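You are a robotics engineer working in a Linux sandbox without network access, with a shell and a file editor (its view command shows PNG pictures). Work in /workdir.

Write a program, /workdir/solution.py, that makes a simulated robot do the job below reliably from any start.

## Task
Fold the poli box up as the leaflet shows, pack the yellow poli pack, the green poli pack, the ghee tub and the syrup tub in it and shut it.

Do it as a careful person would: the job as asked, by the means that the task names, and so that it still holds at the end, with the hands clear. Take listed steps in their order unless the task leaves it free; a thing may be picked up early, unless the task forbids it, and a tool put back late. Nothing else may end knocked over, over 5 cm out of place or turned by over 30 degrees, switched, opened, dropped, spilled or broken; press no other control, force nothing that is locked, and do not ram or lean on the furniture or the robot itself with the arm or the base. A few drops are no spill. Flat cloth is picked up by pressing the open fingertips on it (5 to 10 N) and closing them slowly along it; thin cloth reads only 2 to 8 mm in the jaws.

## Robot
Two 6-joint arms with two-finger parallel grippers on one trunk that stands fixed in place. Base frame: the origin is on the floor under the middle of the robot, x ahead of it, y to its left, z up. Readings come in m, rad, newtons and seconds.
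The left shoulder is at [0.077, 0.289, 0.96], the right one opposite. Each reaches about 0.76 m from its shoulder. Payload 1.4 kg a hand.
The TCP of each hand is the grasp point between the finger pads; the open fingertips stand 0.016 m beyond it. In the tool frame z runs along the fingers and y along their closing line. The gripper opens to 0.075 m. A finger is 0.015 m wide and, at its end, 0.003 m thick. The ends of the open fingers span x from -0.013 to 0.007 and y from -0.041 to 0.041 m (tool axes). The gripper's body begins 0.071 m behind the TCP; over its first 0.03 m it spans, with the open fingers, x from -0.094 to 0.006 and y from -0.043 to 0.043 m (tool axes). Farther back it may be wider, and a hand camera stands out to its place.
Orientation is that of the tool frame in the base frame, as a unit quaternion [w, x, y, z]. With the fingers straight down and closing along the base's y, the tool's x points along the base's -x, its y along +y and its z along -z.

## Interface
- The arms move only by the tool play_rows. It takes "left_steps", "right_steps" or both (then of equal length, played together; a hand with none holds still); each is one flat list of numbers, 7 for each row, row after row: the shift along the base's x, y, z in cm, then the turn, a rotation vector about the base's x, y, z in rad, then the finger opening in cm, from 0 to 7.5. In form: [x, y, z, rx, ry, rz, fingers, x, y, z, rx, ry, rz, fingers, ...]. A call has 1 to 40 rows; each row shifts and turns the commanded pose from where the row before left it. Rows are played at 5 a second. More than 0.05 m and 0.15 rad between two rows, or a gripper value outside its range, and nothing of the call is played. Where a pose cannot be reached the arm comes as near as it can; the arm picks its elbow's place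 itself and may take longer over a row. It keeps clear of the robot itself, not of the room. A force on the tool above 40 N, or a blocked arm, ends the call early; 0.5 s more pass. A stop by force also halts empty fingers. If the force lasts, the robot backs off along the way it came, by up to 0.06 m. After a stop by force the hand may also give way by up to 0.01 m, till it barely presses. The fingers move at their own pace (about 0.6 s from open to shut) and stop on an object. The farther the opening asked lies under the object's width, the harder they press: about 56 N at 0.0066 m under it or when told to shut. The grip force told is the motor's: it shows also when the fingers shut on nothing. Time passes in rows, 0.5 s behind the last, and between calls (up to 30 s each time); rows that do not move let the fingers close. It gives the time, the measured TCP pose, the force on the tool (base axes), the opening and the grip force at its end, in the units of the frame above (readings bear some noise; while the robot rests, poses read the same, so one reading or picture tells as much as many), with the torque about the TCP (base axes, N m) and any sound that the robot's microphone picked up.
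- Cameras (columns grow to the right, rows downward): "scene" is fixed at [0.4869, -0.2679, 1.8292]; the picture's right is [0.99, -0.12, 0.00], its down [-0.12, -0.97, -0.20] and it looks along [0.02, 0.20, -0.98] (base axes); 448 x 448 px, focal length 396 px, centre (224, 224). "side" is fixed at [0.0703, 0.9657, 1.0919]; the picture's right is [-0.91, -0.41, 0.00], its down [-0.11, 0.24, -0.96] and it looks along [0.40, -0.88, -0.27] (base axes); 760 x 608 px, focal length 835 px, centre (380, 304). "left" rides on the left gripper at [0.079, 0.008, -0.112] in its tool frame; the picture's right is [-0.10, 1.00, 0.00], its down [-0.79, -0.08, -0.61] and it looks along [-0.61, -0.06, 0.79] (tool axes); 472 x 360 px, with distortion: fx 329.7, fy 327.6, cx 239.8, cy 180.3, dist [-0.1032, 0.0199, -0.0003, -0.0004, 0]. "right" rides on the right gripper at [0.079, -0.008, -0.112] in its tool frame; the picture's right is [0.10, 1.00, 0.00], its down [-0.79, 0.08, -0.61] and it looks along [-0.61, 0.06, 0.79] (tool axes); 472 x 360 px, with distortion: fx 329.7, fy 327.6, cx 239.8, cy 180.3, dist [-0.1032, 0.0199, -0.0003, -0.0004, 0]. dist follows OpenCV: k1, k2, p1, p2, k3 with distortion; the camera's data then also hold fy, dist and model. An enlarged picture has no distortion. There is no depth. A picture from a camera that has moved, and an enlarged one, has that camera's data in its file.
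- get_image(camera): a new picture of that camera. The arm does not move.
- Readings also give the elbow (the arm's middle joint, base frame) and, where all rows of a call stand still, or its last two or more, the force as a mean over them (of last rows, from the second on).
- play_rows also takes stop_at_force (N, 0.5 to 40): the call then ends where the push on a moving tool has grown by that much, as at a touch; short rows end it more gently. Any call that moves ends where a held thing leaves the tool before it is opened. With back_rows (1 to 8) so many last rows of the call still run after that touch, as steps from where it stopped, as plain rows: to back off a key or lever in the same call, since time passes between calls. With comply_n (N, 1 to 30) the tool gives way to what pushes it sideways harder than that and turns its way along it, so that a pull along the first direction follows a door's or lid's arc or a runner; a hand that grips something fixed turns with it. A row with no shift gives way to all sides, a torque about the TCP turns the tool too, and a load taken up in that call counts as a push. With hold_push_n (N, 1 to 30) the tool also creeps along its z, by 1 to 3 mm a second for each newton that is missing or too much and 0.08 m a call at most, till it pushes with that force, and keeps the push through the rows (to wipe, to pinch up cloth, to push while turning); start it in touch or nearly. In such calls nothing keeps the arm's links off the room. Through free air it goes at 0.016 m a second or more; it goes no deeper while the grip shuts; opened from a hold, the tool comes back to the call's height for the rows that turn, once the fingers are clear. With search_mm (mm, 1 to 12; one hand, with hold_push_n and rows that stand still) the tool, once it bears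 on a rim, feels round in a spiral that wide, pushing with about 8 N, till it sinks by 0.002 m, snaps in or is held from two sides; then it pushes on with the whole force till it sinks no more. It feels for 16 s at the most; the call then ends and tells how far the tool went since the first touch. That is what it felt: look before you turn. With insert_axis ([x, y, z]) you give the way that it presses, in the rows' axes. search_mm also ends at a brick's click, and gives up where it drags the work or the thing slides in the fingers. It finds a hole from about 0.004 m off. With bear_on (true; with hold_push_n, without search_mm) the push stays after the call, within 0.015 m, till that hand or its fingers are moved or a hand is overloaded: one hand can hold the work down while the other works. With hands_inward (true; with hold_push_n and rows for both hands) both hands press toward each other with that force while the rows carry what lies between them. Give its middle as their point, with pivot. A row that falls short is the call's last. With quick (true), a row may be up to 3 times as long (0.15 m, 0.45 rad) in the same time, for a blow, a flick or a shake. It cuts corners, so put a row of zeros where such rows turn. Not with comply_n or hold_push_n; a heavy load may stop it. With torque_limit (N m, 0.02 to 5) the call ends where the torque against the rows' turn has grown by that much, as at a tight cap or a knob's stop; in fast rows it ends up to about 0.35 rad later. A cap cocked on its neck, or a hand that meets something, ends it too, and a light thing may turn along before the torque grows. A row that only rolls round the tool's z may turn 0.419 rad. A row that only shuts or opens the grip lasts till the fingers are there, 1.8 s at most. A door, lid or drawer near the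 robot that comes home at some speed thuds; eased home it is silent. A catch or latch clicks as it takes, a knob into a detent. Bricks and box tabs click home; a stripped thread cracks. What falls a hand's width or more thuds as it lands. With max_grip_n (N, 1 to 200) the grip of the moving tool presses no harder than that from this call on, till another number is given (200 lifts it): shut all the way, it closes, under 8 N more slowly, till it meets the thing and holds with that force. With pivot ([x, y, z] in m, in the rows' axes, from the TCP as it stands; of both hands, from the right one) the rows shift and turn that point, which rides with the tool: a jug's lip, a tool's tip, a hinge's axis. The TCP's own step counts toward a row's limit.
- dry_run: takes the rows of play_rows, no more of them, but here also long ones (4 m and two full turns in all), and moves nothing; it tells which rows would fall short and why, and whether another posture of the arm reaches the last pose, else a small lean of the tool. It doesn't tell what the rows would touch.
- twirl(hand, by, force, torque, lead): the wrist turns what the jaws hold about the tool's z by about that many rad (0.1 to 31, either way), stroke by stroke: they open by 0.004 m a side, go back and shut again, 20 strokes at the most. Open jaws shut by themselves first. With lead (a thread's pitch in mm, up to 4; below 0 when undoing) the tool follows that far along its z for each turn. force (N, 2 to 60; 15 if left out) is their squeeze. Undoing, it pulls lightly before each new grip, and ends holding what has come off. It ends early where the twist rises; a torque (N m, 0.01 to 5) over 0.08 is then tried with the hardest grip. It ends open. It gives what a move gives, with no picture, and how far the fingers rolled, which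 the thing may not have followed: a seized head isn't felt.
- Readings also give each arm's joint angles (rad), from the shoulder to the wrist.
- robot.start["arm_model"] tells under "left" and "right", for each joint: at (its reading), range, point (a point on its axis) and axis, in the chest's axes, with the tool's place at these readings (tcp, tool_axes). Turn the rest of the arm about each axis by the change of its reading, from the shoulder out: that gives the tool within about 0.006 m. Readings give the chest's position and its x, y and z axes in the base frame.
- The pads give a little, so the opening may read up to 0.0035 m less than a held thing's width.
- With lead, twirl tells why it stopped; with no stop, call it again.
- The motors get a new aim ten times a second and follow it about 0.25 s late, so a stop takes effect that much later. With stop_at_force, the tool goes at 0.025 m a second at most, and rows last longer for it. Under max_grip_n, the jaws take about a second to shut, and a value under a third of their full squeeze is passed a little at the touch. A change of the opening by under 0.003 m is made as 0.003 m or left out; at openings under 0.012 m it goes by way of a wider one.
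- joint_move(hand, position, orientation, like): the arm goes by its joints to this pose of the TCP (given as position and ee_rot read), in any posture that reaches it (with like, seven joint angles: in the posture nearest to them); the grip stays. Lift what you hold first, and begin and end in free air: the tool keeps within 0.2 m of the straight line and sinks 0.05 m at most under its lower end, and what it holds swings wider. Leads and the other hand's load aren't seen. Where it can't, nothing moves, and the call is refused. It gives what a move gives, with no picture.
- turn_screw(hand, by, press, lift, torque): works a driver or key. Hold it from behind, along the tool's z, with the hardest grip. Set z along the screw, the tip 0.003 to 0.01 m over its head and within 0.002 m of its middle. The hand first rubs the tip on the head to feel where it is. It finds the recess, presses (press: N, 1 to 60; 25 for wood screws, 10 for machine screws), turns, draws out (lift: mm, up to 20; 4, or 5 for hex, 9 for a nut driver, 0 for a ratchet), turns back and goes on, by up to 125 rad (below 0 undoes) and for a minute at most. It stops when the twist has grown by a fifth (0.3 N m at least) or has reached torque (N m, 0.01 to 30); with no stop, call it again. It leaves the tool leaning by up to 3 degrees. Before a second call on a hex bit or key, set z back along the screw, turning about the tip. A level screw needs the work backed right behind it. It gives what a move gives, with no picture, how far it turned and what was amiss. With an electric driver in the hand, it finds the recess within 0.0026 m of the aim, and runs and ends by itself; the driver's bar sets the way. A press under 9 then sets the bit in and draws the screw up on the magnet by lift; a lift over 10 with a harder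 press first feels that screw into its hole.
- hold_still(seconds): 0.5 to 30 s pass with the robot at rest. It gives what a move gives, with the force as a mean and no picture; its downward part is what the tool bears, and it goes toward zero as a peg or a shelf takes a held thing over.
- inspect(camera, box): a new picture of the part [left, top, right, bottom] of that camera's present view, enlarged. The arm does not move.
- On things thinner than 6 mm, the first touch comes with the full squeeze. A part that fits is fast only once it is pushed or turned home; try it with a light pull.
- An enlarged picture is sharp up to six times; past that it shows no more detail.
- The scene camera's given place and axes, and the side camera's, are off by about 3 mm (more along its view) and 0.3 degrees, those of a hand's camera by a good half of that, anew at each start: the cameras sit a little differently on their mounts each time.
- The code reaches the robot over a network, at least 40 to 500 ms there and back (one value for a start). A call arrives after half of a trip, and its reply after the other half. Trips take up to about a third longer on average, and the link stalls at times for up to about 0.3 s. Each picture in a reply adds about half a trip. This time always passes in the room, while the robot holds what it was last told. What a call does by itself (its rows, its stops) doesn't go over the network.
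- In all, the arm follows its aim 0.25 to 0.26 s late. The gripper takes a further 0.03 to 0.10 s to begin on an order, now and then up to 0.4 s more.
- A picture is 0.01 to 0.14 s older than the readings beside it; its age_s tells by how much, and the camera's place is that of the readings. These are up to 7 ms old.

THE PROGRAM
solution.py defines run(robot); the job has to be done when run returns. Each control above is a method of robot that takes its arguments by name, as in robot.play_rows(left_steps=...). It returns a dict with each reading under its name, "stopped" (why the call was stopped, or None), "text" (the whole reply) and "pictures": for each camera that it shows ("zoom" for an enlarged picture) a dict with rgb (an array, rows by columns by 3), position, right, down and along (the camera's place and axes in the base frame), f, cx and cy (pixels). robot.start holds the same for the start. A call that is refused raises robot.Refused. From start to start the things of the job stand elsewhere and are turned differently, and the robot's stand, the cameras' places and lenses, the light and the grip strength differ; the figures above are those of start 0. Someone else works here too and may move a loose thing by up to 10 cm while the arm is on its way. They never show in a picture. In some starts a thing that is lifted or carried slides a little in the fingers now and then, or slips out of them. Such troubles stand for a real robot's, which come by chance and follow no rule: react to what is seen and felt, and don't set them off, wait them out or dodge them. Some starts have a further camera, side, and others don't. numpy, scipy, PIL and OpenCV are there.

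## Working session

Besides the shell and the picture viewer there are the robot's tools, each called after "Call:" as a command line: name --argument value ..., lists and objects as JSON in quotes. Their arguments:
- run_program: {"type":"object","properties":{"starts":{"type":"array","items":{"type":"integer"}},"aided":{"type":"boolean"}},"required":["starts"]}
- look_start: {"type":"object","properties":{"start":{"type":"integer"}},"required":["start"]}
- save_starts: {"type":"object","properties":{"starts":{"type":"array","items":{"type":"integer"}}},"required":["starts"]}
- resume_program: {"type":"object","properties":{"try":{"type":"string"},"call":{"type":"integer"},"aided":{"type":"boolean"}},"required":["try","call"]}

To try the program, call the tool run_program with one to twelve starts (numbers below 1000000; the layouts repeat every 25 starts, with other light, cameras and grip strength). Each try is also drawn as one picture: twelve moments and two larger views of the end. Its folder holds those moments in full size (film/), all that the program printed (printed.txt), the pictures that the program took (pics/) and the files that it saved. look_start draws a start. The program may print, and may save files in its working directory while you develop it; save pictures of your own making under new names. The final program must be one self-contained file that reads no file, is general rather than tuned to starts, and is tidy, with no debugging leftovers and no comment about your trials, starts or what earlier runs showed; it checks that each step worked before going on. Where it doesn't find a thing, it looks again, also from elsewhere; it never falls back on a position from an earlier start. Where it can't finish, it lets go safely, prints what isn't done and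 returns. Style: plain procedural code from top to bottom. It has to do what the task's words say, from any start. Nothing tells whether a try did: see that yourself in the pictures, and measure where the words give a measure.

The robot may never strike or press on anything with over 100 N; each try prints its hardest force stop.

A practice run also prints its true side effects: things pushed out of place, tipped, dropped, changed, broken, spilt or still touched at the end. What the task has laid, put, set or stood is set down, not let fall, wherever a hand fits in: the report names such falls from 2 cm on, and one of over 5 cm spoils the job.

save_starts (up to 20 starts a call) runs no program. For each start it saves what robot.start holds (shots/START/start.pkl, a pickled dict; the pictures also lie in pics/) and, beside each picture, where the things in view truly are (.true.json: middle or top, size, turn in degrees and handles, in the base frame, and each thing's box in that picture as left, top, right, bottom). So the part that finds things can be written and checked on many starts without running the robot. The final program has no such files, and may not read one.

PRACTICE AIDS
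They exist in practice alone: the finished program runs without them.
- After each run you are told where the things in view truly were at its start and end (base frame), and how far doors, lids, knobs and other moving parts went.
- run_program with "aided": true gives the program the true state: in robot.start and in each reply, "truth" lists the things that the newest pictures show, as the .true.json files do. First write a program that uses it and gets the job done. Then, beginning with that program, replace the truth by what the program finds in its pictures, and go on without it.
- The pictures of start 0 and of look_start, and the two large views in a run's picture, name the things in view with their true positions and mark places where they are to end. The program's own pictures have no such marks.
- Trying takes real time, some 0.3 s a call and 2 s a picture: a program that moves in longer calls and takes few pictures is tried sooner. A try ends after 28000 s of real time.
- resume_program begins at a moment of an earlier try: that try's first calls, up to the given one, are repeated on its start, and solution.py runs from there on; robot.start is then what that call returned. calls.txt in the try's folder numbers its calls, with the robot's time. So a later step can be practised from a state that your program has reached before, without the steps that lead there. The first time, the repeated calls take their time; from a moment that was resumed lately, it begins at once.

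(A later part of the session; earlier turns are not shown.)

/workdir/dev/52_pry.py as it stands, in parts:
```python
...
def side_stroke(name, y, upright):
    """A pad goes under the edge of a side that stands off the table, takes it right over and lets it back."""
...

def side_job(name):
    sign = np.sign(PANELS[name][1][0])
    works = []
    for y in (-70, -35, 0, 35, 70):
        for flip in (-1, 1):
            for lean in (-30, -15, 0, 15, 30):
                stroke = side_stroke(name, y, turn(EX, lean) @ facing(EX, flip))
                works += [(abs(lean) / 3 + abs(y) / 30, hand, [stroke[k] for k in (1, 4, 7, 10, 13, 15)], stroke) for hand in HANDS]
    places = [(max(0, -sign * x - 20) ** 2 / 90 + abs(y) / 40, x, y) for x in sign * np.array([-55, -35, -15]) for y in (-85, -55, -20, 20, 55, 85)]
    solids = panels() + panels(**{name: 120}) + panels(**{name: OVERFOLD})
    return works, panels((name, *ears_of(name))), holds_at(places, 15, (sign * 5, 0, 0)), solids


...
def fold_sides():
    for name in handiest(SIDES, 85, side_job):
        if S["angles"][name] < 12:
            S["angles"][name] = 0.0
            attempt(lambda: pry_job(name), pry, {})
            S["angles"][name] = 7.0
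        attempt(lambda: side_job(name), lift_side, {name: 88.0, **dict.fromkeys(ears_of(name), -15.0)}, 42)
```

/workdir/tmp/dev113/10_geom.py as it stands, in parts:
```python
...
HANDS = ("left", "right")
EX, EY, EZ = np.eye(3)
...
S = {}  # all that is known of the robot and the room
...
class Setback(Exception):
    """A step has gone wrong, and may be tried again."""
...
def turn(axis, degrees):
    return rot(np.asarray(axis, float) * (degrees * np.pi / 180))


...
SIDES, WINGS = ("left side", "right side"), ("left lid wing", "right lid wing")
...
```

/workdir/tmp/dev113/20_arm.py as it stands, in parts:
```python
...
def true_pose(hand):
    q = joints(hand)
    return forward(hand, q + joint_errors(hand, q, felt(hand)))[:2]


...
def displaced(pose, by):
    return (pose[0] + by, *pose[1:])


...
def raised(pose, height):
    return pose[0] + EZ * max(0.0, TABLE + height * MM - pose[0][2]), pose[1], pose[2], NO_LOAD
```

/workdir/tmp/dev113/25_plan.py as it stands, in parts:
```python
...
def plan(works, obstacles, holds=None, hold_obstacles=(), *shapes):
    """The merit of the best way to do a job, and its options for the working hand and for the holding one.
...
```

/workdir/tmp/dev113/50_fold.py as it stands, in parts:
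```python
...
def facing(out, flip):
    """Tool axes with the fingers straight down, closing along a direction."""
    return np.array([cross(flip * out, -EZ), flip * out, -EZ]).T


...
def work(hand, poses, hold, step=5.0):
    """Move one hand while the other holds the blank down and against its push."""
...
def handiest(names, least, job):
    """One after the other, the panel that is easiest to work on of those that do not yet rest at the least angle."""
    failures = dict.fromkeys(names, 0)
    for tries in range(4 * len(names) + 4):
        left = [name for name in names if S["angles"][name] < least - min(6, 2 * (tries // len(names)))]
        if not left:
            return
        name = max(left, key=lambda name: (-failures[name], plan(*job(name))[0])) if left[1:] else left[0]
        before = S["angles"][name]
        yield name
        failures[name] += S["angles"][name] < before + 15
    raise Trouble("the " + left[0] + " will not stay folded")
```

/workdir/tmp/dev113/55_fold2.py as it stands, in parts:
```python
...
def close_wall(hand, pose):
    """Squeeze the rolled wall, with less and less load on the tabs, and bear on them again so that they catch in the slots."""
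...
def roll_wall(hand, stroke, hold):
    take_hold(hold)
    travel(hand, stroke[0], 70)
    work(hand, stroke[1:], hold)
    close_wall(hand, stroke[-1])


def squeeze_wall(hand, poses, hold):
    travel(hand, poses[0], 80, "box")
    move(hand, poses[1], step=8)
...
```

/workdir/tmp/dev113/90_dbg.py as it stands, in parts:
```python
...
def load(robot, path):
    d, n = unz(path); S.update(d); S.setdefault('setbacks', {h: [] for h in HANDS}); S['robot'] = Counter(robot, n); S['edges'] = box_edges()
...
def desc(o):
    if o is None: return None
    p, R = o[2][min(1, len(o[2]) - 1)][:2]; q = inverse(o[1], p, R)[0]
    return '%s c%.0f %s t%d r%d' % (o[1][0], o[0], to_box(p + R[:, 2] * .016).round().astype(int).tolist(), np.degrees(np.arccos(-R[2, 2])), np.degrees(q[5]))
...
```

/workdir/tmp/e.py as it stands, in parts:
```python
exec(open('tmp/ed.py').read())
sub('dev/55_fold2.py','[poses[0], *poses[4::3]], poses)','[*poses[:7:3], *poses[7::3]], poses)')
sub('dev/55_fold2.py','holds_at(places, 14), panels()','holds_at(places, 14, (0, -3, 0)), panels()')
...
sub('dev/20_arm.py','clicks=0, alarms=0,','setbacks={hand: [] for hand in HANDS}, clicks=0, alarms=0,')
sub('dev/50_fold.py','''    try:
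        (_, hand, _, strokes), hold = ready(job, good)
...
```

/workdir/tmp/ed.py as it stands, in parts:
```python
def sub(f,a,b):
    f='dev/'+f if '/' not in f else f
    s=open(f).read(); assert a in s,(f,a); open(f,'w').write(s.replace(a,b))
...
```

```bash
cd /workdir; python3 - <<'E'
exec(open('tmp/ed.py').read())
sub('dev/52_pry.py','''def side_job(name):
''','''def over_ear(y, upright):
    """The cost of having the fingers' broad backs low over an ear, which has to rise as its side goes over."""
    _, along_side, up = upright @ [-0.77, 0, -0.64]
    way = 96 - y * np.sign(along_side)
    return max(0.0, min(0.15 * (125 - way), 0.4 * (45 - way * up / abs(along_side))))


def side_job(name):
''')
sub('dev/52_pry.py','''                stroke = side_stroke(name, y, turn(EX, lean) @ facing(EX, flip))
                works += [(abs(lean) / 3 + abs(y) / 30, hand, [stroke[k] for k in (1, 4, 7, 10, 13, 15)], stroke) for hand in HANDS]
''','''                upright = turn(EX, lean) @ facing(EX, flip)
                stroke, cost = side_stroke(name, y, upright), abs(lean) / 3 + abs(y) / 30 + over_ear(y, upright)
                works += [(cost, hand, [stroke[k] for k in (1, 4, 7, 10, 13, 15)], stroke) for hand in HANDS]
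''')
sub('dev/52_pry.py','handiest(SIDES, 85, side_job)','handiest(SIDES, 89, side_job)')
sub('dev/50_fold.py','''    """One after the other, the panel that is easiest to work on of those that do not yet rest at the least angle."""
    failures = dict.fromkeys(names, 0)
    for tries in range(4 * len(names) + 4):
        left = [name for name in names if S["angles"][name] < least - min(6, 2 * (tries // len(names)))]
''','''    """One after the other, the panel that is easiest to work on of those that do not yet rest at the least angle.

    With each near miss, a little less will do.
    """
    failures, misses = dict.fromkeys(names, 0), dict.fromkeys(names, 0)
    for _ in range(4 * len(names) + 6):
        left = [name for name in names if S["angles"][name] < least - 2 * min(4, misses[name])]
''')
sub('dev/50_fold.py','''        failures[name] += S["angles"][name] < before + 15
''','''        failures[name] += S["angles"][name] < before + 15
        misses[name] += S["angles"][name] > least - 10
''')
sub('dev/55_fold2.py','''    work(hand, stroke[1:], hold)
    close_wall(hand, stroke[-1])
''','''    work(hand, stroke[1:], hold)
    if true_pose(hand)[0][2] > stroke[-1][0][2] + 0.018:
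        work(hand, [raised(displaced(stroke[-7], EZ * 0.015), 0)], hold)
        raise Setback("the inner wall has not gone down")
    close_wall(hand, stroke[-1])
''')
E
sed -n 1,58p dev/55_fold2.py; grep -h -A3 '^roll_wall' runs/11[39]_start*/log.txt | grep 'work lag' | awk '{$1=$1};1' | cut -c10-50 | tr '\n' ';'; grep -h -A6 '^roll_wall' runs/11[39]_start*/log.txt | grep -c 'work lag'
cat > tmp/t1.py <<'E'
exec(open('/workdir/tmp/env.py').read())
for y in (-70,-35,0,35,70): print(y, [[round(over_ear(y, turn(EX, lean) @ facing(EX, flip)),1) for lean in (-30,-15,0,15,30)] for flip in (-1,1)])
for run,n in (('119_start151',70),('119_start149',0),('119_start157',0)):
    if n:
        load(None, f'runs/{run}/state_{n}.pkz'); m,w,h = plan(*side_job('right side')); print(m, desc(w), desc(h))
E
python3 tmp/t1.py
```

```text
def pinching(name, tip, way, flip, opening=0.0, back=0.0, **angles):
    """The pose that has a panel between the fingers; they point `way` degrees from the flat blank's X."""
    R, t = panel_frames({**S["angles"], **angles})[name]
    z = turn(EZ, way) @ EX
    axes = np.array([cross(flip * EZ, z), flip * EZ, z]).T
    return tool(R @ ([*tip, CARD / 2] - back * z) + t, R @ axes, opening)


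def ear_stroke(name, flip, lean, end):
    """The fingers take the ear from above and turn it about its crease, while the side leans out a little."""
    sx, sy = np.sign(PANELS[name][3][0])
    side, rest = PANELS[name][0], S["angles"][name]
    tip = sx * 121, sy * (93.3 + (42 if flip * sx * sy < 0 else 33))

    def pose(angle, opening=0.0, back=0.0):
        return pinching(name, tip, 90 + sx * 90 + lean, flip, opening, back, **{name: angle, side: 88})

    last = springs_back_to(end)
    return ([pose(rest, 40, 35), pose(rest, 40), pose(rest)], [pose(a) for a in np.linspace(rest, end, 13)[1:]],
            [pose(a) for a in np.linspace(end, last, 7)[1:]], [pose(last, 30), pose(last, 30, 35)])


def flat_places():
    """Where the blank may be held against a level push."""
    places = [(0, x, y) for x in (-50, 0, 50) for y in (-55, 0, 55)]
    return places + [(1, x, y) for x in (-60, 0, 60) for y in (-180, -125, 125, 190, 260)]


def ear_job(name):
    works = []
    for end in (158, 100):
        if springs_back_to(end) > S["angles"][name] + 35 or end > 150:
            for flip in (-1, 1):
                for lean in (-15, 0, 15):
                    come, fold, _, go = strokes = ear_stroke(name, flip, lean, end)
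                    keys = come[:2] + fold[1::2] + go[1:]
                    works += [(abs(lean) / 3 + (end < 150) * 12, hand, keys, strokes) for hand in HANDS]
    solids = panels() + panels(**{name: 60}) + panels(**{name: 120})
    return works, panels((name, PANELS[name][0])), holds_at(flat_places(), 8), solids


def fold_ears():
    for name in handiest(EARS, 80, ear_job):
        attempt(lambda: ear_job(name), roll_and_hold, {name: 86.0})


def exerting(pose, point, force, moment=(0, 0, 0)):
    """The pose with a force at a point and a moment, given in the box frame."""
    B = box_axes()
    return (*pose[:3], np.r_[B @ force, cross(to_world(point) - pose[0], B @ force) + B @ moment])


def tilt_stroke(name, y, lean, flip, end):
    """The fingers take a side and tip the box on its back or its front, so that the table folds the wall there."""
    sx, sy = np.sign(PANELS[name][1][0]), np.sign(end)

[17 3 -4] +2d F [ 1 0 -13];[-3 -2 0] +0d F [ 1 -1 -11];[-8 1 -3] +2d F [ -1 -1 -10];[18 3 -4] +3d F [ -3 0 -13];[7 2 3] +2d F [ -4 1 -14];[-6 0 -1] +1d F [ 9 1 -10];[-8 1 -3] +1d F [ -5 -4 -10];[0 0 0] +0d F [2 1 0];[-15 -1 -2] +2d F [ 13 1 -12];[10 0 -4] +1d F [ -6 -1 -10];[ 3 2 -3] +0d F [ 0 -3 -8];[-4 0 40] +0d F [ 13 -1 -24];[-6 2 28] +0d F [ -2 -3 -20];[-11 0 -1] +1d F [ 2 -2 -11];[-3 -1 0] -1d F [ 6 -3 -10];[ -4 -10 -1] -2d F [ -1 -2 -11];[-4 0 0] -1d F [-11 -4 -11];[-8 -7 0] -2d F [ -3 -3 -11];[-4 1 -1] +0d F [ -1 -3 -10];[-13 -3 -2] +0d F [ 12 -1 -12];[1 0 3] +0d F [ -6 -9 -12];[20 3 -7] +3d F [ -4 -1 -13];[-12 2 0] +2d F [ -5 -2 -12];[-2 2 -1] +2d F [ -1 0 -10];[-4 1 -1] +0d F [ 3 -2 -10];32
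-70 [[0.0, 0.0, 0.0, 0.0, 0.0], [0.0, np.float64(3.3), np.float64(9.4), np.float64(13.2), np.float64(14.8)]]
-35 [[0.0, 0.0, 0.0, 0.0, 0.0], [0.0, 0.0, 0.0, np.float64(6.8), np.float64(9.6)]]
0 [[np.float64(4.4), np.float64(0.3), 0.0, 0.0, 0.0], [0.0, 0.0, 0.0, np.float64(0.3), np.float64(4.4)]]
35 [[np.float64(9.6), np.float64(6.8), 0.0, 0.0, 0.0], [0.0, 0.0, 0.0, 0.0, 0.0]]
70 [[np.float64(14.8), np.float64(13.2), np.float64(9.4), np.float64(3.3), 0.0], [0.0, 0.0, 0.0, 0.0, 0.0]]
27.1208185345722 l c21 [103, 30, 24] t33 r92 r c5 [-15, -20, 7] t35 r36
```

```bash
cd /workdir; wc -l dev/*.py; cat dev/build.sh; cat dev/60_pack.py
```

```text
   150 dev/10_geom.py
   225 dev/20_arm.py
   253 dev/25_plan.py
   135 dev/30_see.py
   150 dev/40_cal.py
   228 dev/42_room.py
   313 dev/44_track.py
   285 dev/45_slide.py
   127 dev/50_fold.py
   108 dev/52_pry.py
   198 dev/55_fold2.py
    95 dev/57_lid.py
   151 dev/60_pack.py
   139 dev/65_shut.py
    55 dev/70_run.py
   113 dev/90_dbg.py
    41 dev/base0.py
    20 dev/kin.py
     2 dev/outline.py
  2788 total
#!/bin/bash
# usage: dev/build.sh  (experiment on stdin)
cd /workdir; cat dev/[1-9]?_*.py > solution.py; cat >> solution.py; python3 -m py_compile solution.py


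# ---------------------------------------------------------------- packing

GRIP_HEIGHT = 10.0  # of the fingertips above the bottom of what they hold
TILTS = (-25, -14, 0, 14, 28)


def pick_options(name, hands=HANDS):
    half, options = GOODS[name][0], []
    for tilt in TILTS:
        for yaw, sway in [(y, s) for y in (0, 180) for s in (-9, 0, 9)] if half is PACK else [(y, 0) for y in range(0, 360, 30)]:
            axes = turn(EZ, yaw) @ turn(EX, sway) @ turn(EY, tilt) @ DOWN
            grip = on_thing(S["goods"][name], EZ * GRIP_HEIGHT, axes, 2 * half[1] + 20)
            options += [(abs(tilt) / 4 + abs(sway), hand, [raised(grip, 95), grip], tilt) for hand in hands]
    return options


def goal(name, quarter):
    """Where a thing is to lie, with the rows in the box turned by so many right angles. The front stays free for the flap."""
    return np.r_[to_world(turn(EZ, 90 * quarter) @ [*GOODS[name][1], CARD] + EY * 9), S["box"][3] + quarter * np.pi / 2]


def place_options(name, quarters, hands=HANDS, tilts=TILTS):
    half, options = GOODS[name][0], []
    for tilt in tilts:
        for quarter in quarters:
            for yaw in (0, 180) if half is PACK else (90, 270):
                axes = turn(EZ, yaw) @ turn(EY, max(tilt, -18)) @ DOWN
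                grip = on_thing(goal(name, quarter), EZ * GRIP_HEIGHT, axes, 2 * half[1] + 7)
                options += [(0, hand, [raised(grip, 95), grip], (tilt, quarter)) for hand in hands]
    return options


def others(name):
    return [solid(pose, GOODS[k][0]) for k, pose in S["goods"].items() if k != name]


def pack_plan(name):
    """The merit of the best way to take a thing and lay it in the box, and the two options."""
    picks, places = rank(pick_options(name), panels() + others(name), enough=10), rank(place_options(name, S["quarters"]), panels(), enough=4)
    pairs = [(a[0] + b[0], a[1], b[1]) for a in picks for b in places if a[1][1] == b[1][1] and a[1][3] == b[1][3][0]]
    return max(pairs, key=lambda pair: pair[0], default=(-np.inf, None, None))


def bring_together(names):
    """Slide the box and the tray to where one hand can take the things of these names from the one to the other."""
    def picking(trays, hand):
        merits = np.array([rough_merits(pick_options(k, [hand]), S["tray"], trays, [], others(k), 10) if carrier(k) == "tray"
                           else np.zeros(len(trays)) for k in names])
        return merits[0] + np.maximum(merits[1:], -12).sum(0) / 2

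    boxes, box_ways, box_route = ways("box")
    boxes, box_ways = np.vstack([S["box"], boxes[::3]]), np.r_[0, box_ways[::3] + 0.15]
    trays, tray_ways, _ = ways("tray", np.full(PLAN[3:], 900.0))
    some = (np.arange(len(trays)) % 3 == 0) | (tray_ways < 0.1)
    index = tuple(np.round((trays - S["tray"])[:, [0, 1, 3]] / GRID[[0, 1, 3]]).astype(int).T + 30)
    low, c, s = shape_of("box"), np.cos(trays[:, 3]), np.sin(trays[:, 3])
    best = (-np.inf, None, None)
    for hand in HANDS:
        placing = np.max([np.min([rough_merits(place_options(k, [quarter], [hand], (-14, 0)), S["box"], boxes, [], panels(), 4)
                                  for k in names], 0) for quarter in S["quarters"]], 0) * 2 - 15 * box_ways
        taking = np.full(len(trays), -np.inf)
        taking[some] = picking(trays[some], hand) - 15 * tray_ways[some]
        for k in spread(boxes, placing, 250):
            if placing[k] + taking.max() + 5 > best[0]:
                x, y, _ = np.moveaxis(to_world(low[low[:, 2] < 45], boxes[k])[:, None] - trays[:, :3], -1, 0) / MM
                gaps = np.maximum(np.abs(x * c + y * s) - TRAY[0], np.abs(y * c - x * s) - TRAY[1]).min(0)
                free = np.zeros((61, 61, 61), bool)
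                free[index], free[29:32, 29:32, 29:32] = gaps > 12, True
                labels = ndimage.label(free, np.ones((3, 3, 3)))[0]
                total = np.where(labels[index] == labels[30, 30, 30], placing[k] + taking + np.minimum(gaps, 40) / 8, -np.inf)
                best = max(best, (total.max(), boxes[k], hand), key=lambda entry: entry[0])
    if best[1] is None:
        raise Setback("no hand can reach both the box and the " + names[0])
    slide("box", box_route(best[1]))
    trays, lengths, route = ways("tray")
    start, best, merits = S["tray"], (pack_plan(names[0])[0], S["tray"]), picking(trays, best[2]) - 15 * lengths
    for k in spread(trays, merits, 25):
        shift("tray", trays[k])
        merit = pack_plan(names[0])[0]
        shift("tray", start)
        if merit > best[0] + 2:
            best = merit, trays[k]
        if best[0] > 2:
            break
    slide("tray", route(best[1]))


def pack_one(name, pick, place):
    hand, start = pick[1], S["goods"][name]

    def held():
        return abs(gap(hand) - 2 * GOODS[name][0][1]) < 6

    def lay(above, grip):
        travel(hand, shut(above), 100, carrying=True)
        move(hand, shut(grip), step=6, carrying=True)
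        play({hand: [grip] * 3}, max_grip_n=200)

    travel(hand, pick[2][0])
    if not measure(name, corrected(hand_picture(hand)), 0.016, 8):
        raise Setback("the " + name + " is not where it was")
    above, grip = (carried(pose, start, S["goods"][name]) for pose in pick[2])
    move(hand, above, grip, step=8)
    play({hand: [shut(grip)] * 7}, max_grip_n=12)
    if held():
        move(hand, shut(above), step=10, carrying=True)
    if not held():
        raise Setback("the " + name + " is not in the hand")
    try:
        lay(*place[2])
    except Setback:
        if held():
            lay(above, grip)
        else:
            S["goods"][name] = np.r_[S["aim"][hand][0][:2], S["goods"][name][2:]]
        raise
    S["goods"][name], S["quarters"] = goal(name, place[3][1]), [place[3][1]]
    move(hand, place[2][0], step=8)
    park(hand)


def in_place(name):
    off = S["goods"][name] - goal(name, S["quarters"][0])
    return np.linalg.norm(off[:2]) < 0.016 and (GOODS[name][0] is TUB or abs(np.sin(off[3])) < 0.2)


def pack_goods():
    for name in GOODS:
        for _ in range(6):
            pick = place = None
            try:
                look_at("tray")
                look_at(name)
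                if pack_plan(name)[0] < 0:
                    bring_together([k for k in GOODS if k not in S["packed"]])
                    look_at(name)
                _, pick, place = pack_plan(name)
                if pick:
                    pack_one(name, pick, place)
            except Setback as reason:
                blame(pick, place)
                recover(reason)
            look_at("box")
            look_at(name)
            if in_place(name):
                break
        if carrier(name) != "box":
            raise Trouble("the " + name + " is not packed")
        S["packed"].append(name)
```

```bash
cd /workdir; cat dev/45_slide.py
```

```text
# ---------------------------------------------------------------- sliding the box and the tray

GRID = np.array([0.02, 0.02, 0, np.radians(10)])
WAY = np.array([1, 1, 0, 0.15])  # what a shift and a turn count toward the length of a way


def shape_of(name):
    if name == "box":
        return outline_points(S["angles"], step=30)
    rim = along_outline(footprint(np.zeros(4), TRAY)[:, :2] / MM, 15)[0]
    return np.c_[rim, np.full(len(rim), 40)]


def carried(pose, start, end):
    """Where a pose that keeps its place on a thing is when the thing has been moved."""
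    M = rot(EZ * (end[3] - start[3]))
    return end[:3] + M @ (pose[0] - start[:3]), M @ pose[1], pose[2], (pose[3].reshape(2, 3) @ M.T).ravel()


def carried_solids(solids, start, end):
    M = rot(EZ * (end[3] - start[3]))
    return [(A @ M.T, b + A @ (M.T @ end[:3] - start[:3]), *rest) for A, b, *rest in solids]


def shift(name, pose):
    """Take note that the box or the tray has moved, with what lies on it."""
    for k in [k for k in S["goods"] if carrier(k) == name]:
        S["goods"][k] = np.r_[to_world(in_frame(S[name], S["goods"][k][:3]), pose), S["goods"][k][3] + pose[3] - S[name][3]]
    S[name] = pose


def standing_sides():
    return [name for name in SIDES if S["angles"][name] > 70 and S["angles"]["back wall"] + S["angles"]["lid"] < 120]


def ways(name, floor=None):
    """The poses to which the box or the tray can be slid, the lengths of the ways, and a function that gives a way."""
    turns = 18 if name == "tray" or standing_sides() else 0
    index = np.mgrid[-25:26, -30:31, 0:1, -turns:turns + 1][:, :, :, 0]
    poses, points, floor = S[name] + np.moveaxis(index, 0, -1) * GRID, shape_of(name), floor_room(name) if floor is None else floor
    reach = np.min([np.linalg.norm((poses[:, :, 0, :3] - foot)[..., :2], axis=-1) for foot, _ in S["feet"].values()], 0)
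    near = (S["top"][cells(poses[:, :, 0])] > 60) & (reach < max(0.62 if name == "box" else 0.7, reach[25, 30] + 0.02))
    near[25, 30] = True
    room = np.full(poses.shape[:3], -np.inf)
    for k in range(room.shape[2]):
        room[near, k] = elbow_room(name, poses[near, k], points, floor)
    free = room > min(room[25, 30, turns] - 2, 8)
    number = np.pad(np.where(free, np.cumsum(free).reshape(free.shape) - 1, -1), 1, constant_values=-1)
    poses, room, links = poses[free], room[free], []
    for step in np.mgrid[-1:2, -1:2, -1:2].reshape(3, -1).T[:13]:
        a, b = number.ravel(), np.roll(number, step, (0, 1, 2)).ravel()
        a, b = a[(a >= 0) & (b >= 0)], b[(a >= 0) & (b >= 0)]
        links.append((np.linalg.norm((poses[a] - poses[b]) * WAY, axis=1) * (1 + 40 / np.maximum(room[[a, b]].min(0), 2) ** 1.5), a, b))
    length, a, b = (np.concatenate(column) for column in zip(*links))
    grips, banned = handles(name), np.zeros(len(poses), bool)

    def spanned():
        open_ = ~banned[a] & ~banned[b]
        return dijkstra(sparse.csr_matrix((length[open_], (a[open_], b[open_])), (len(poses),) * 2), False, number[26, 31, turns + 1], True)

    def route(pose):
        """The way to a pose, along all of which a hand can take the thing, or None."""
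        for _ in range(6):
            lengths, before = spanned()
            chain = [np.linalg.norm((poses - pose) * WAY, axis=1).argmin()]
            if np.isinf(lengths[chain[0]]):
                break
            while before[chain[-1]] >= 0:
                chain.append(before[chain[-1]])
            path, done = poses[chain[::-1]], 0
            while done < len(path) - 1 and (count := next_leg(grips, path[done:], 4)[1]) > 1:
                done += count - 1
            if done == len(path) - 1:
                return path
            near = np.linalg.norm((poses - path[done + 1]) * WAY, axis=1)
            banned[near < np.linalg.norm((poses - path[max(0, done - 1)]) * WAY, axis=1).clip(0, 0.05)] = True
        return None

    lengths = spanned()[0]
    kept = np.isfinite(lengths) & ((room > 10) | (lengths == 0))
    return poses[kept], lengths[kept], route


def along(option, start, poses, fixed, riding):
    """An option's clearance when the thing that it works on, and the obstacles that ride with it, are at each of many poses."""
    hand, gaps = option[1], np.full(len(poses), -np.inf)
    p, R, opening, load = (a[0] for a in stacked([option[2]]))
    spins = Rotation.from_rotvec((poses[:, 3:] - start[3]) * EZ).as_matrix()
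    p, R = (p - start[:3]) @ spins.swapaxes(1, 2) + poses[:, None, :3], spins[:, None] @ R
    fit = np.flatnonzero(inverse(hand, p, R)[1].min(1) > 0.03)
    for part in np.array_split(fit, len(fit) // 300 + 1) if len(fit) else []:
        loads = (load.reshape(-1, 3) @ spins[part].swapaxes(1, 2)).reshape(len(part), -1, 6)
        clear, middles = assess(hand, p[part], R[part], opening + 0 * loads[..., 0], loads, fixed)
        middles = (middles[:, ::2] - poses[part, None, None, :3]) @ spins[part, None] + start[:3]
        gaps[part] = np.min([clear] + [distance(middles, solid).min(1) / MM for solid in riding], 0)
    return gaps


def rough_merits(options, start, poses, fixed, riding, enough=20):
    """For each of many poses of a thing, the merit of the best option for one hand."""
    merits = np.full(len(poses), -np.inf)
    for option in sorted(options, key=lambda option: option[0]):
        open_ = np.flatnonzero(merits < 0.7 * enough - option[0])
        if len(open_):
            gaps = along(option, start, poses[open_], fixed, riding)
            merits[open_] = np.maximum(merits[open_], np.where(gaps > 0, np.minimum(gaps, enough) - option[0], -np.inf))
    return merits


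def on_thing(thing, point, axes, opening):
    """The pose with the fingertips at a point, given in the frame of a thing."""
    M = rot(EZ * thing[3])
    return thing[:3] + M @ (point - axes[:, 2] * TIP) * MM, M @ axes, float(opening), NO_LOAD


def handles(name):
    """Options to slide a thing, the fixed obstacles and those that ride with it. Its details tell how hard a hand presses."""
    grips = []
    if name == "tray":
        riding = [solid(pose, GOODS[k][0]) for k, pose in S["goods"].items() if carrier(k) == "tray"]
        rim = [(x * 128, y, 90) for x in (-1, 1) for y in (-70, 0, 70)] + [(x, y * 98, 0) for y in (-1, 1) for x in (-100, -45, 45, 100)]
        for x, y, yaw in rim:
            for flip in (0, 180):
                for tilt, sway in ((-42, 0), (-28, 0), (-14, 0), (0, 0), (20, 0), (0, -12), (0, 12), (-20, -12), (-20, 12)):
                    axes = turn(EZ, yaw + flip) @ turn(EX, sway) @ turn(EY, tilt) @ DOWN
                    grip = on_thing(S["tray"], np.array([x, y, 4 + abs(tilt) / 10]), axes, 28)
                    grips.append((abs(tilt) / 6 + abs(sway) / 2, loaded(grip, -EZ * 3), 0))
        fixed = panels()
    else:
        for side in standing_sides():
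            for y in (-55, -20, 20, 55):
                for flip in (-1, 1):
                    grips += [(abs(lean) / 5 + abs(y) / 30, tool((PANELS[side][1][0], y, 28), turn(EX, lean) @ facing(EX, flip), 30), 0)
                              for lean in (-35, -18, 0, 18, 35)]
        closed = S["angles"]["back wall"] + S["angles"]["lid"] > 150
        for x, y in [] if grips else [(x, y) for x in (-45, 0, 45) for y in (-40, 5, 50)]:
            for yaw in range(0, 360, 30):
                grips += [(abs(tilt) / 6 + np.hypot(x, y) / 30, tool((x, y, CARD + 1 + 45 * closed + abs(tilt) / 12),
                                                                      turn(EZ, yaw) @ turn(EY, tilt) @ DOWN, 70), 10) for tilt in (-36, -18, 0, 18)]
        fixed, riding = [tray_solid()], [] if closed else sweeping([{}], SIDES)
    options = [(cost, hand, [raised(grip, 85), grip], press) for cost, grip, press in grips for hand in HANDS]
    return sorted(options, key=lambda option: option[0]), S[name], fixed, riding


def next_leg(grips, path, least):
    """The best option to take a thing along a path, and for how many of its poses that will do."""
    options, start, fixed, riding = grips
    best = (-np.inf, None, 0)
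    moved = [(*option[:2], [carried(pose, start, path[0]) for pose in option[2]], option[3]) for option in options]
    riding = carried_solids(riding, start, path[0])
    for merit, option, _ in rank(moved, fixed + riding, least):
        if 12 * len(path) + min(merit, 15 - option[0]) > best[0]:
            gaps = along(option, path[0], path, fixed, riding)
            count = np.argmin(np.r_[gaps, 0] > least)
            best = max(best, (12 * count + gaps[:count].min(initial=15) - option[0], option, count), key=lambda entry: entry[0])
    return best[1:]


def drag(name, option, path):
    """Pinch a thing or press on it, and take it along a path."""
    _, hand, (above, grip), press = option
    travel(hand, above, 90, name)
    move(hand, grip, step=8)
    held = grip if press else shut(grip)
    poses = [carried(held, path[0], pose) for pose in path]
    if press:
        push = unit((path[-1] - path[0])[:3]) * (0.35 * press + 0.4 * len(S["packed"]))
        way = [loaded(held, -EZ * press), *[loaded(pose, push - EZ * press) for pose in poses], loaded(poses[-1], -EZ * press), poses[-1]]
    else:
        play({hand: [(*held[:3], grip[3])] * 4})
        if not 0.8 < gap(hand) < 7:
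            raise Setback("the pinch missed")
        way = poses
    try:
        move(hand, *way, step=12)
    finally:
        p, R = S["aim"][hand][:2]
        shift(name, path[np.argmin([np.linalg.norm(pose[0] - p) + 0.1 * np.linalg.norm(pose[1] - R) for pose in poses])])
    end = (*poses[-1][:2], grip[2], NO_LOAD)
    play({hand: [end] * 4})
    move(hand, raised(end, 85), step=12)


def slide(name, path):
    """Take the box or the tray along a path, with as few grips as will do; where it ends far off the path, a new one is sought."""
    for _ in range(8):
        if path is not None and np.linalg.norm((S[name] - path[0]) * WAY) > 0.025:
            path = ways(name)[2](path[-1])
        if path is None:
            raise Setback("there is no way to slide the " + name)
        if len(path) < 2:
            return
        path = np.vstack([S[name], path[1:]])
        option, count = next_leg(handles(name), path, 0)
        if count < 2:
            raise Setback("no hand can take the " + name + " farther")
        try:
            drag(name, option, path[:count])
        except Setback:
            blame(option)
            raise
        park(option[1])
        look_at(name)
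        path = path[count - 1:]
        if len(path) < 2:
            return


def best_station(job, least, enough):
    """The merit of the best place for a job, if it has more than the least, and the way there."""
    start, (boxes, lengths, route) = S["box"], ways("box")
    works, obstacles, holds, hold_obstacles, *shapes = job + (None, [])[len(job) - 2:]
    kept = (np.round((boxes - start)[:, [0, 1, 3]] / GRID[[0, 1, 3]]).sum(1) % 2 == 0) | (len(boxes) < 1500)
    reach = np.array([np.linalg.norm((boxes[:, :3] - foot)[:, :2], axis=1) for foot, _ in S["feet"].values()])
    kept &= (reach.max(0) < 0.68 if holds else True) & (reach.min(0) < 0.56)
    if shapes:
        kept[kept] = elbow_room("box", boxes[kept], swept(shapes)[::2], None, shapes) > 10
    boxes, costs, tried = boxes[kept], 18 * lengths[kept], []
    hopes = 50 + rough_merits(works, start, boxes, [tray_solid()], obstacles) - costs - 100 * np.maximum(reach.max(0)[kept] - 0.54, 0) * bool(holds)
    while len(boxes) and len(tried) < 70:
        k, best = hopes.argmax(), max([least] + [entry[0] for entry in tried])
        if hopes[k] <= best + 2 or len(tried) > 8 and best > enough:
            break
        S["box"] = boxes[k]
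        moved = [(*option[:2], [carried(pose, start, boxes[k]) for pose in option[2]], None) for option in works]
        merit = plan(moved, carried_solids(obstacles, start, boxes[k]), holds, carried_solids(hold_obstacles, start, boxes[k]), *shapes)[0]
        S["box"] = start
        tried.append((merit - costs[k], k))
        off = np.linalg.norm((boxes - boxes[k]) * WAY, axis=1)
        hopes = np.where(off < 0.03, -np.inf, hopes - np.clip(hopes[k] - tried[-1][0], -10, 35) * 0.7 * np.exp(-(off / 0.09) ** 2))
    for merit, k in sorted(tried, reverse=True)[:6]:
        if merit > least and (path := route(boxes[k])) is not None:
            return merit, path
    return -np.inf, None


def stow_tray():
    """Slide the tray out of the way, to where a hand can still take it. Tells whether it has moved."""
    trays, lengths, route = ways("tray")
    outlines = placed(shape_of("tray")[::3], trays)[..., :2]
    gains = np.minimum(np.linalg.norm(outlines - [0.42, 0.08], axis=-1).min(1), 0.3) - 0.12 * lengths
    better = np.argsort(-gains)[:600]
    better = better[gains[better] > gains[lengths.argmin()] + 0.02]
    options, start, fixed, riding = handles("tray")
    better = better[rough_merits(options, start, trays[better], fixed, riding) > 8]
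    path = best_route(trays[better], gains[better], route)
    if path is not None:
        slide("tray", path)
    return path is not None


def best_route(poses, merits, route):
    """The way to the best of these poses that has one, or None."""
    return next((path for k in spread(poses, merits, 6) if (path := route(poses[k])) is not None), None)


def spread(poses, merits, count):
    """Indices of the best poses that lie well apart."""
    merits, chosen = merits.copy(), []
    while len(chosen) < count and np.isfinite(merits).any():
        chosen.append(merits.argmax())
        merits[np.linalg.norm((poses - poses[chosen[-1]]) * WAY, axis=1) < 0.035] = -np.inf
    return np.array(chosen, int)


def ready(job, good=50):
    """Bring the box to a place where a job can be done, and give the options for the two hands."""
    for _ in range(4):
        here = job()
        merit, work, hold = plan(*here)
        if merit > good:
            break
        better, path = best_station(here, merit + 2, good)
        if max(better, merit) < good - 12 and stow_tray():
            merit, work, hold = plan(*here)
            better, path = best_station(here, merit + 2, good)
        if path is None:
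            break
        slide("box", path)
        good, work = min(good, better - 8), None
    if not work:
        raise Setback("there is no room for it")
    return work, hold
```

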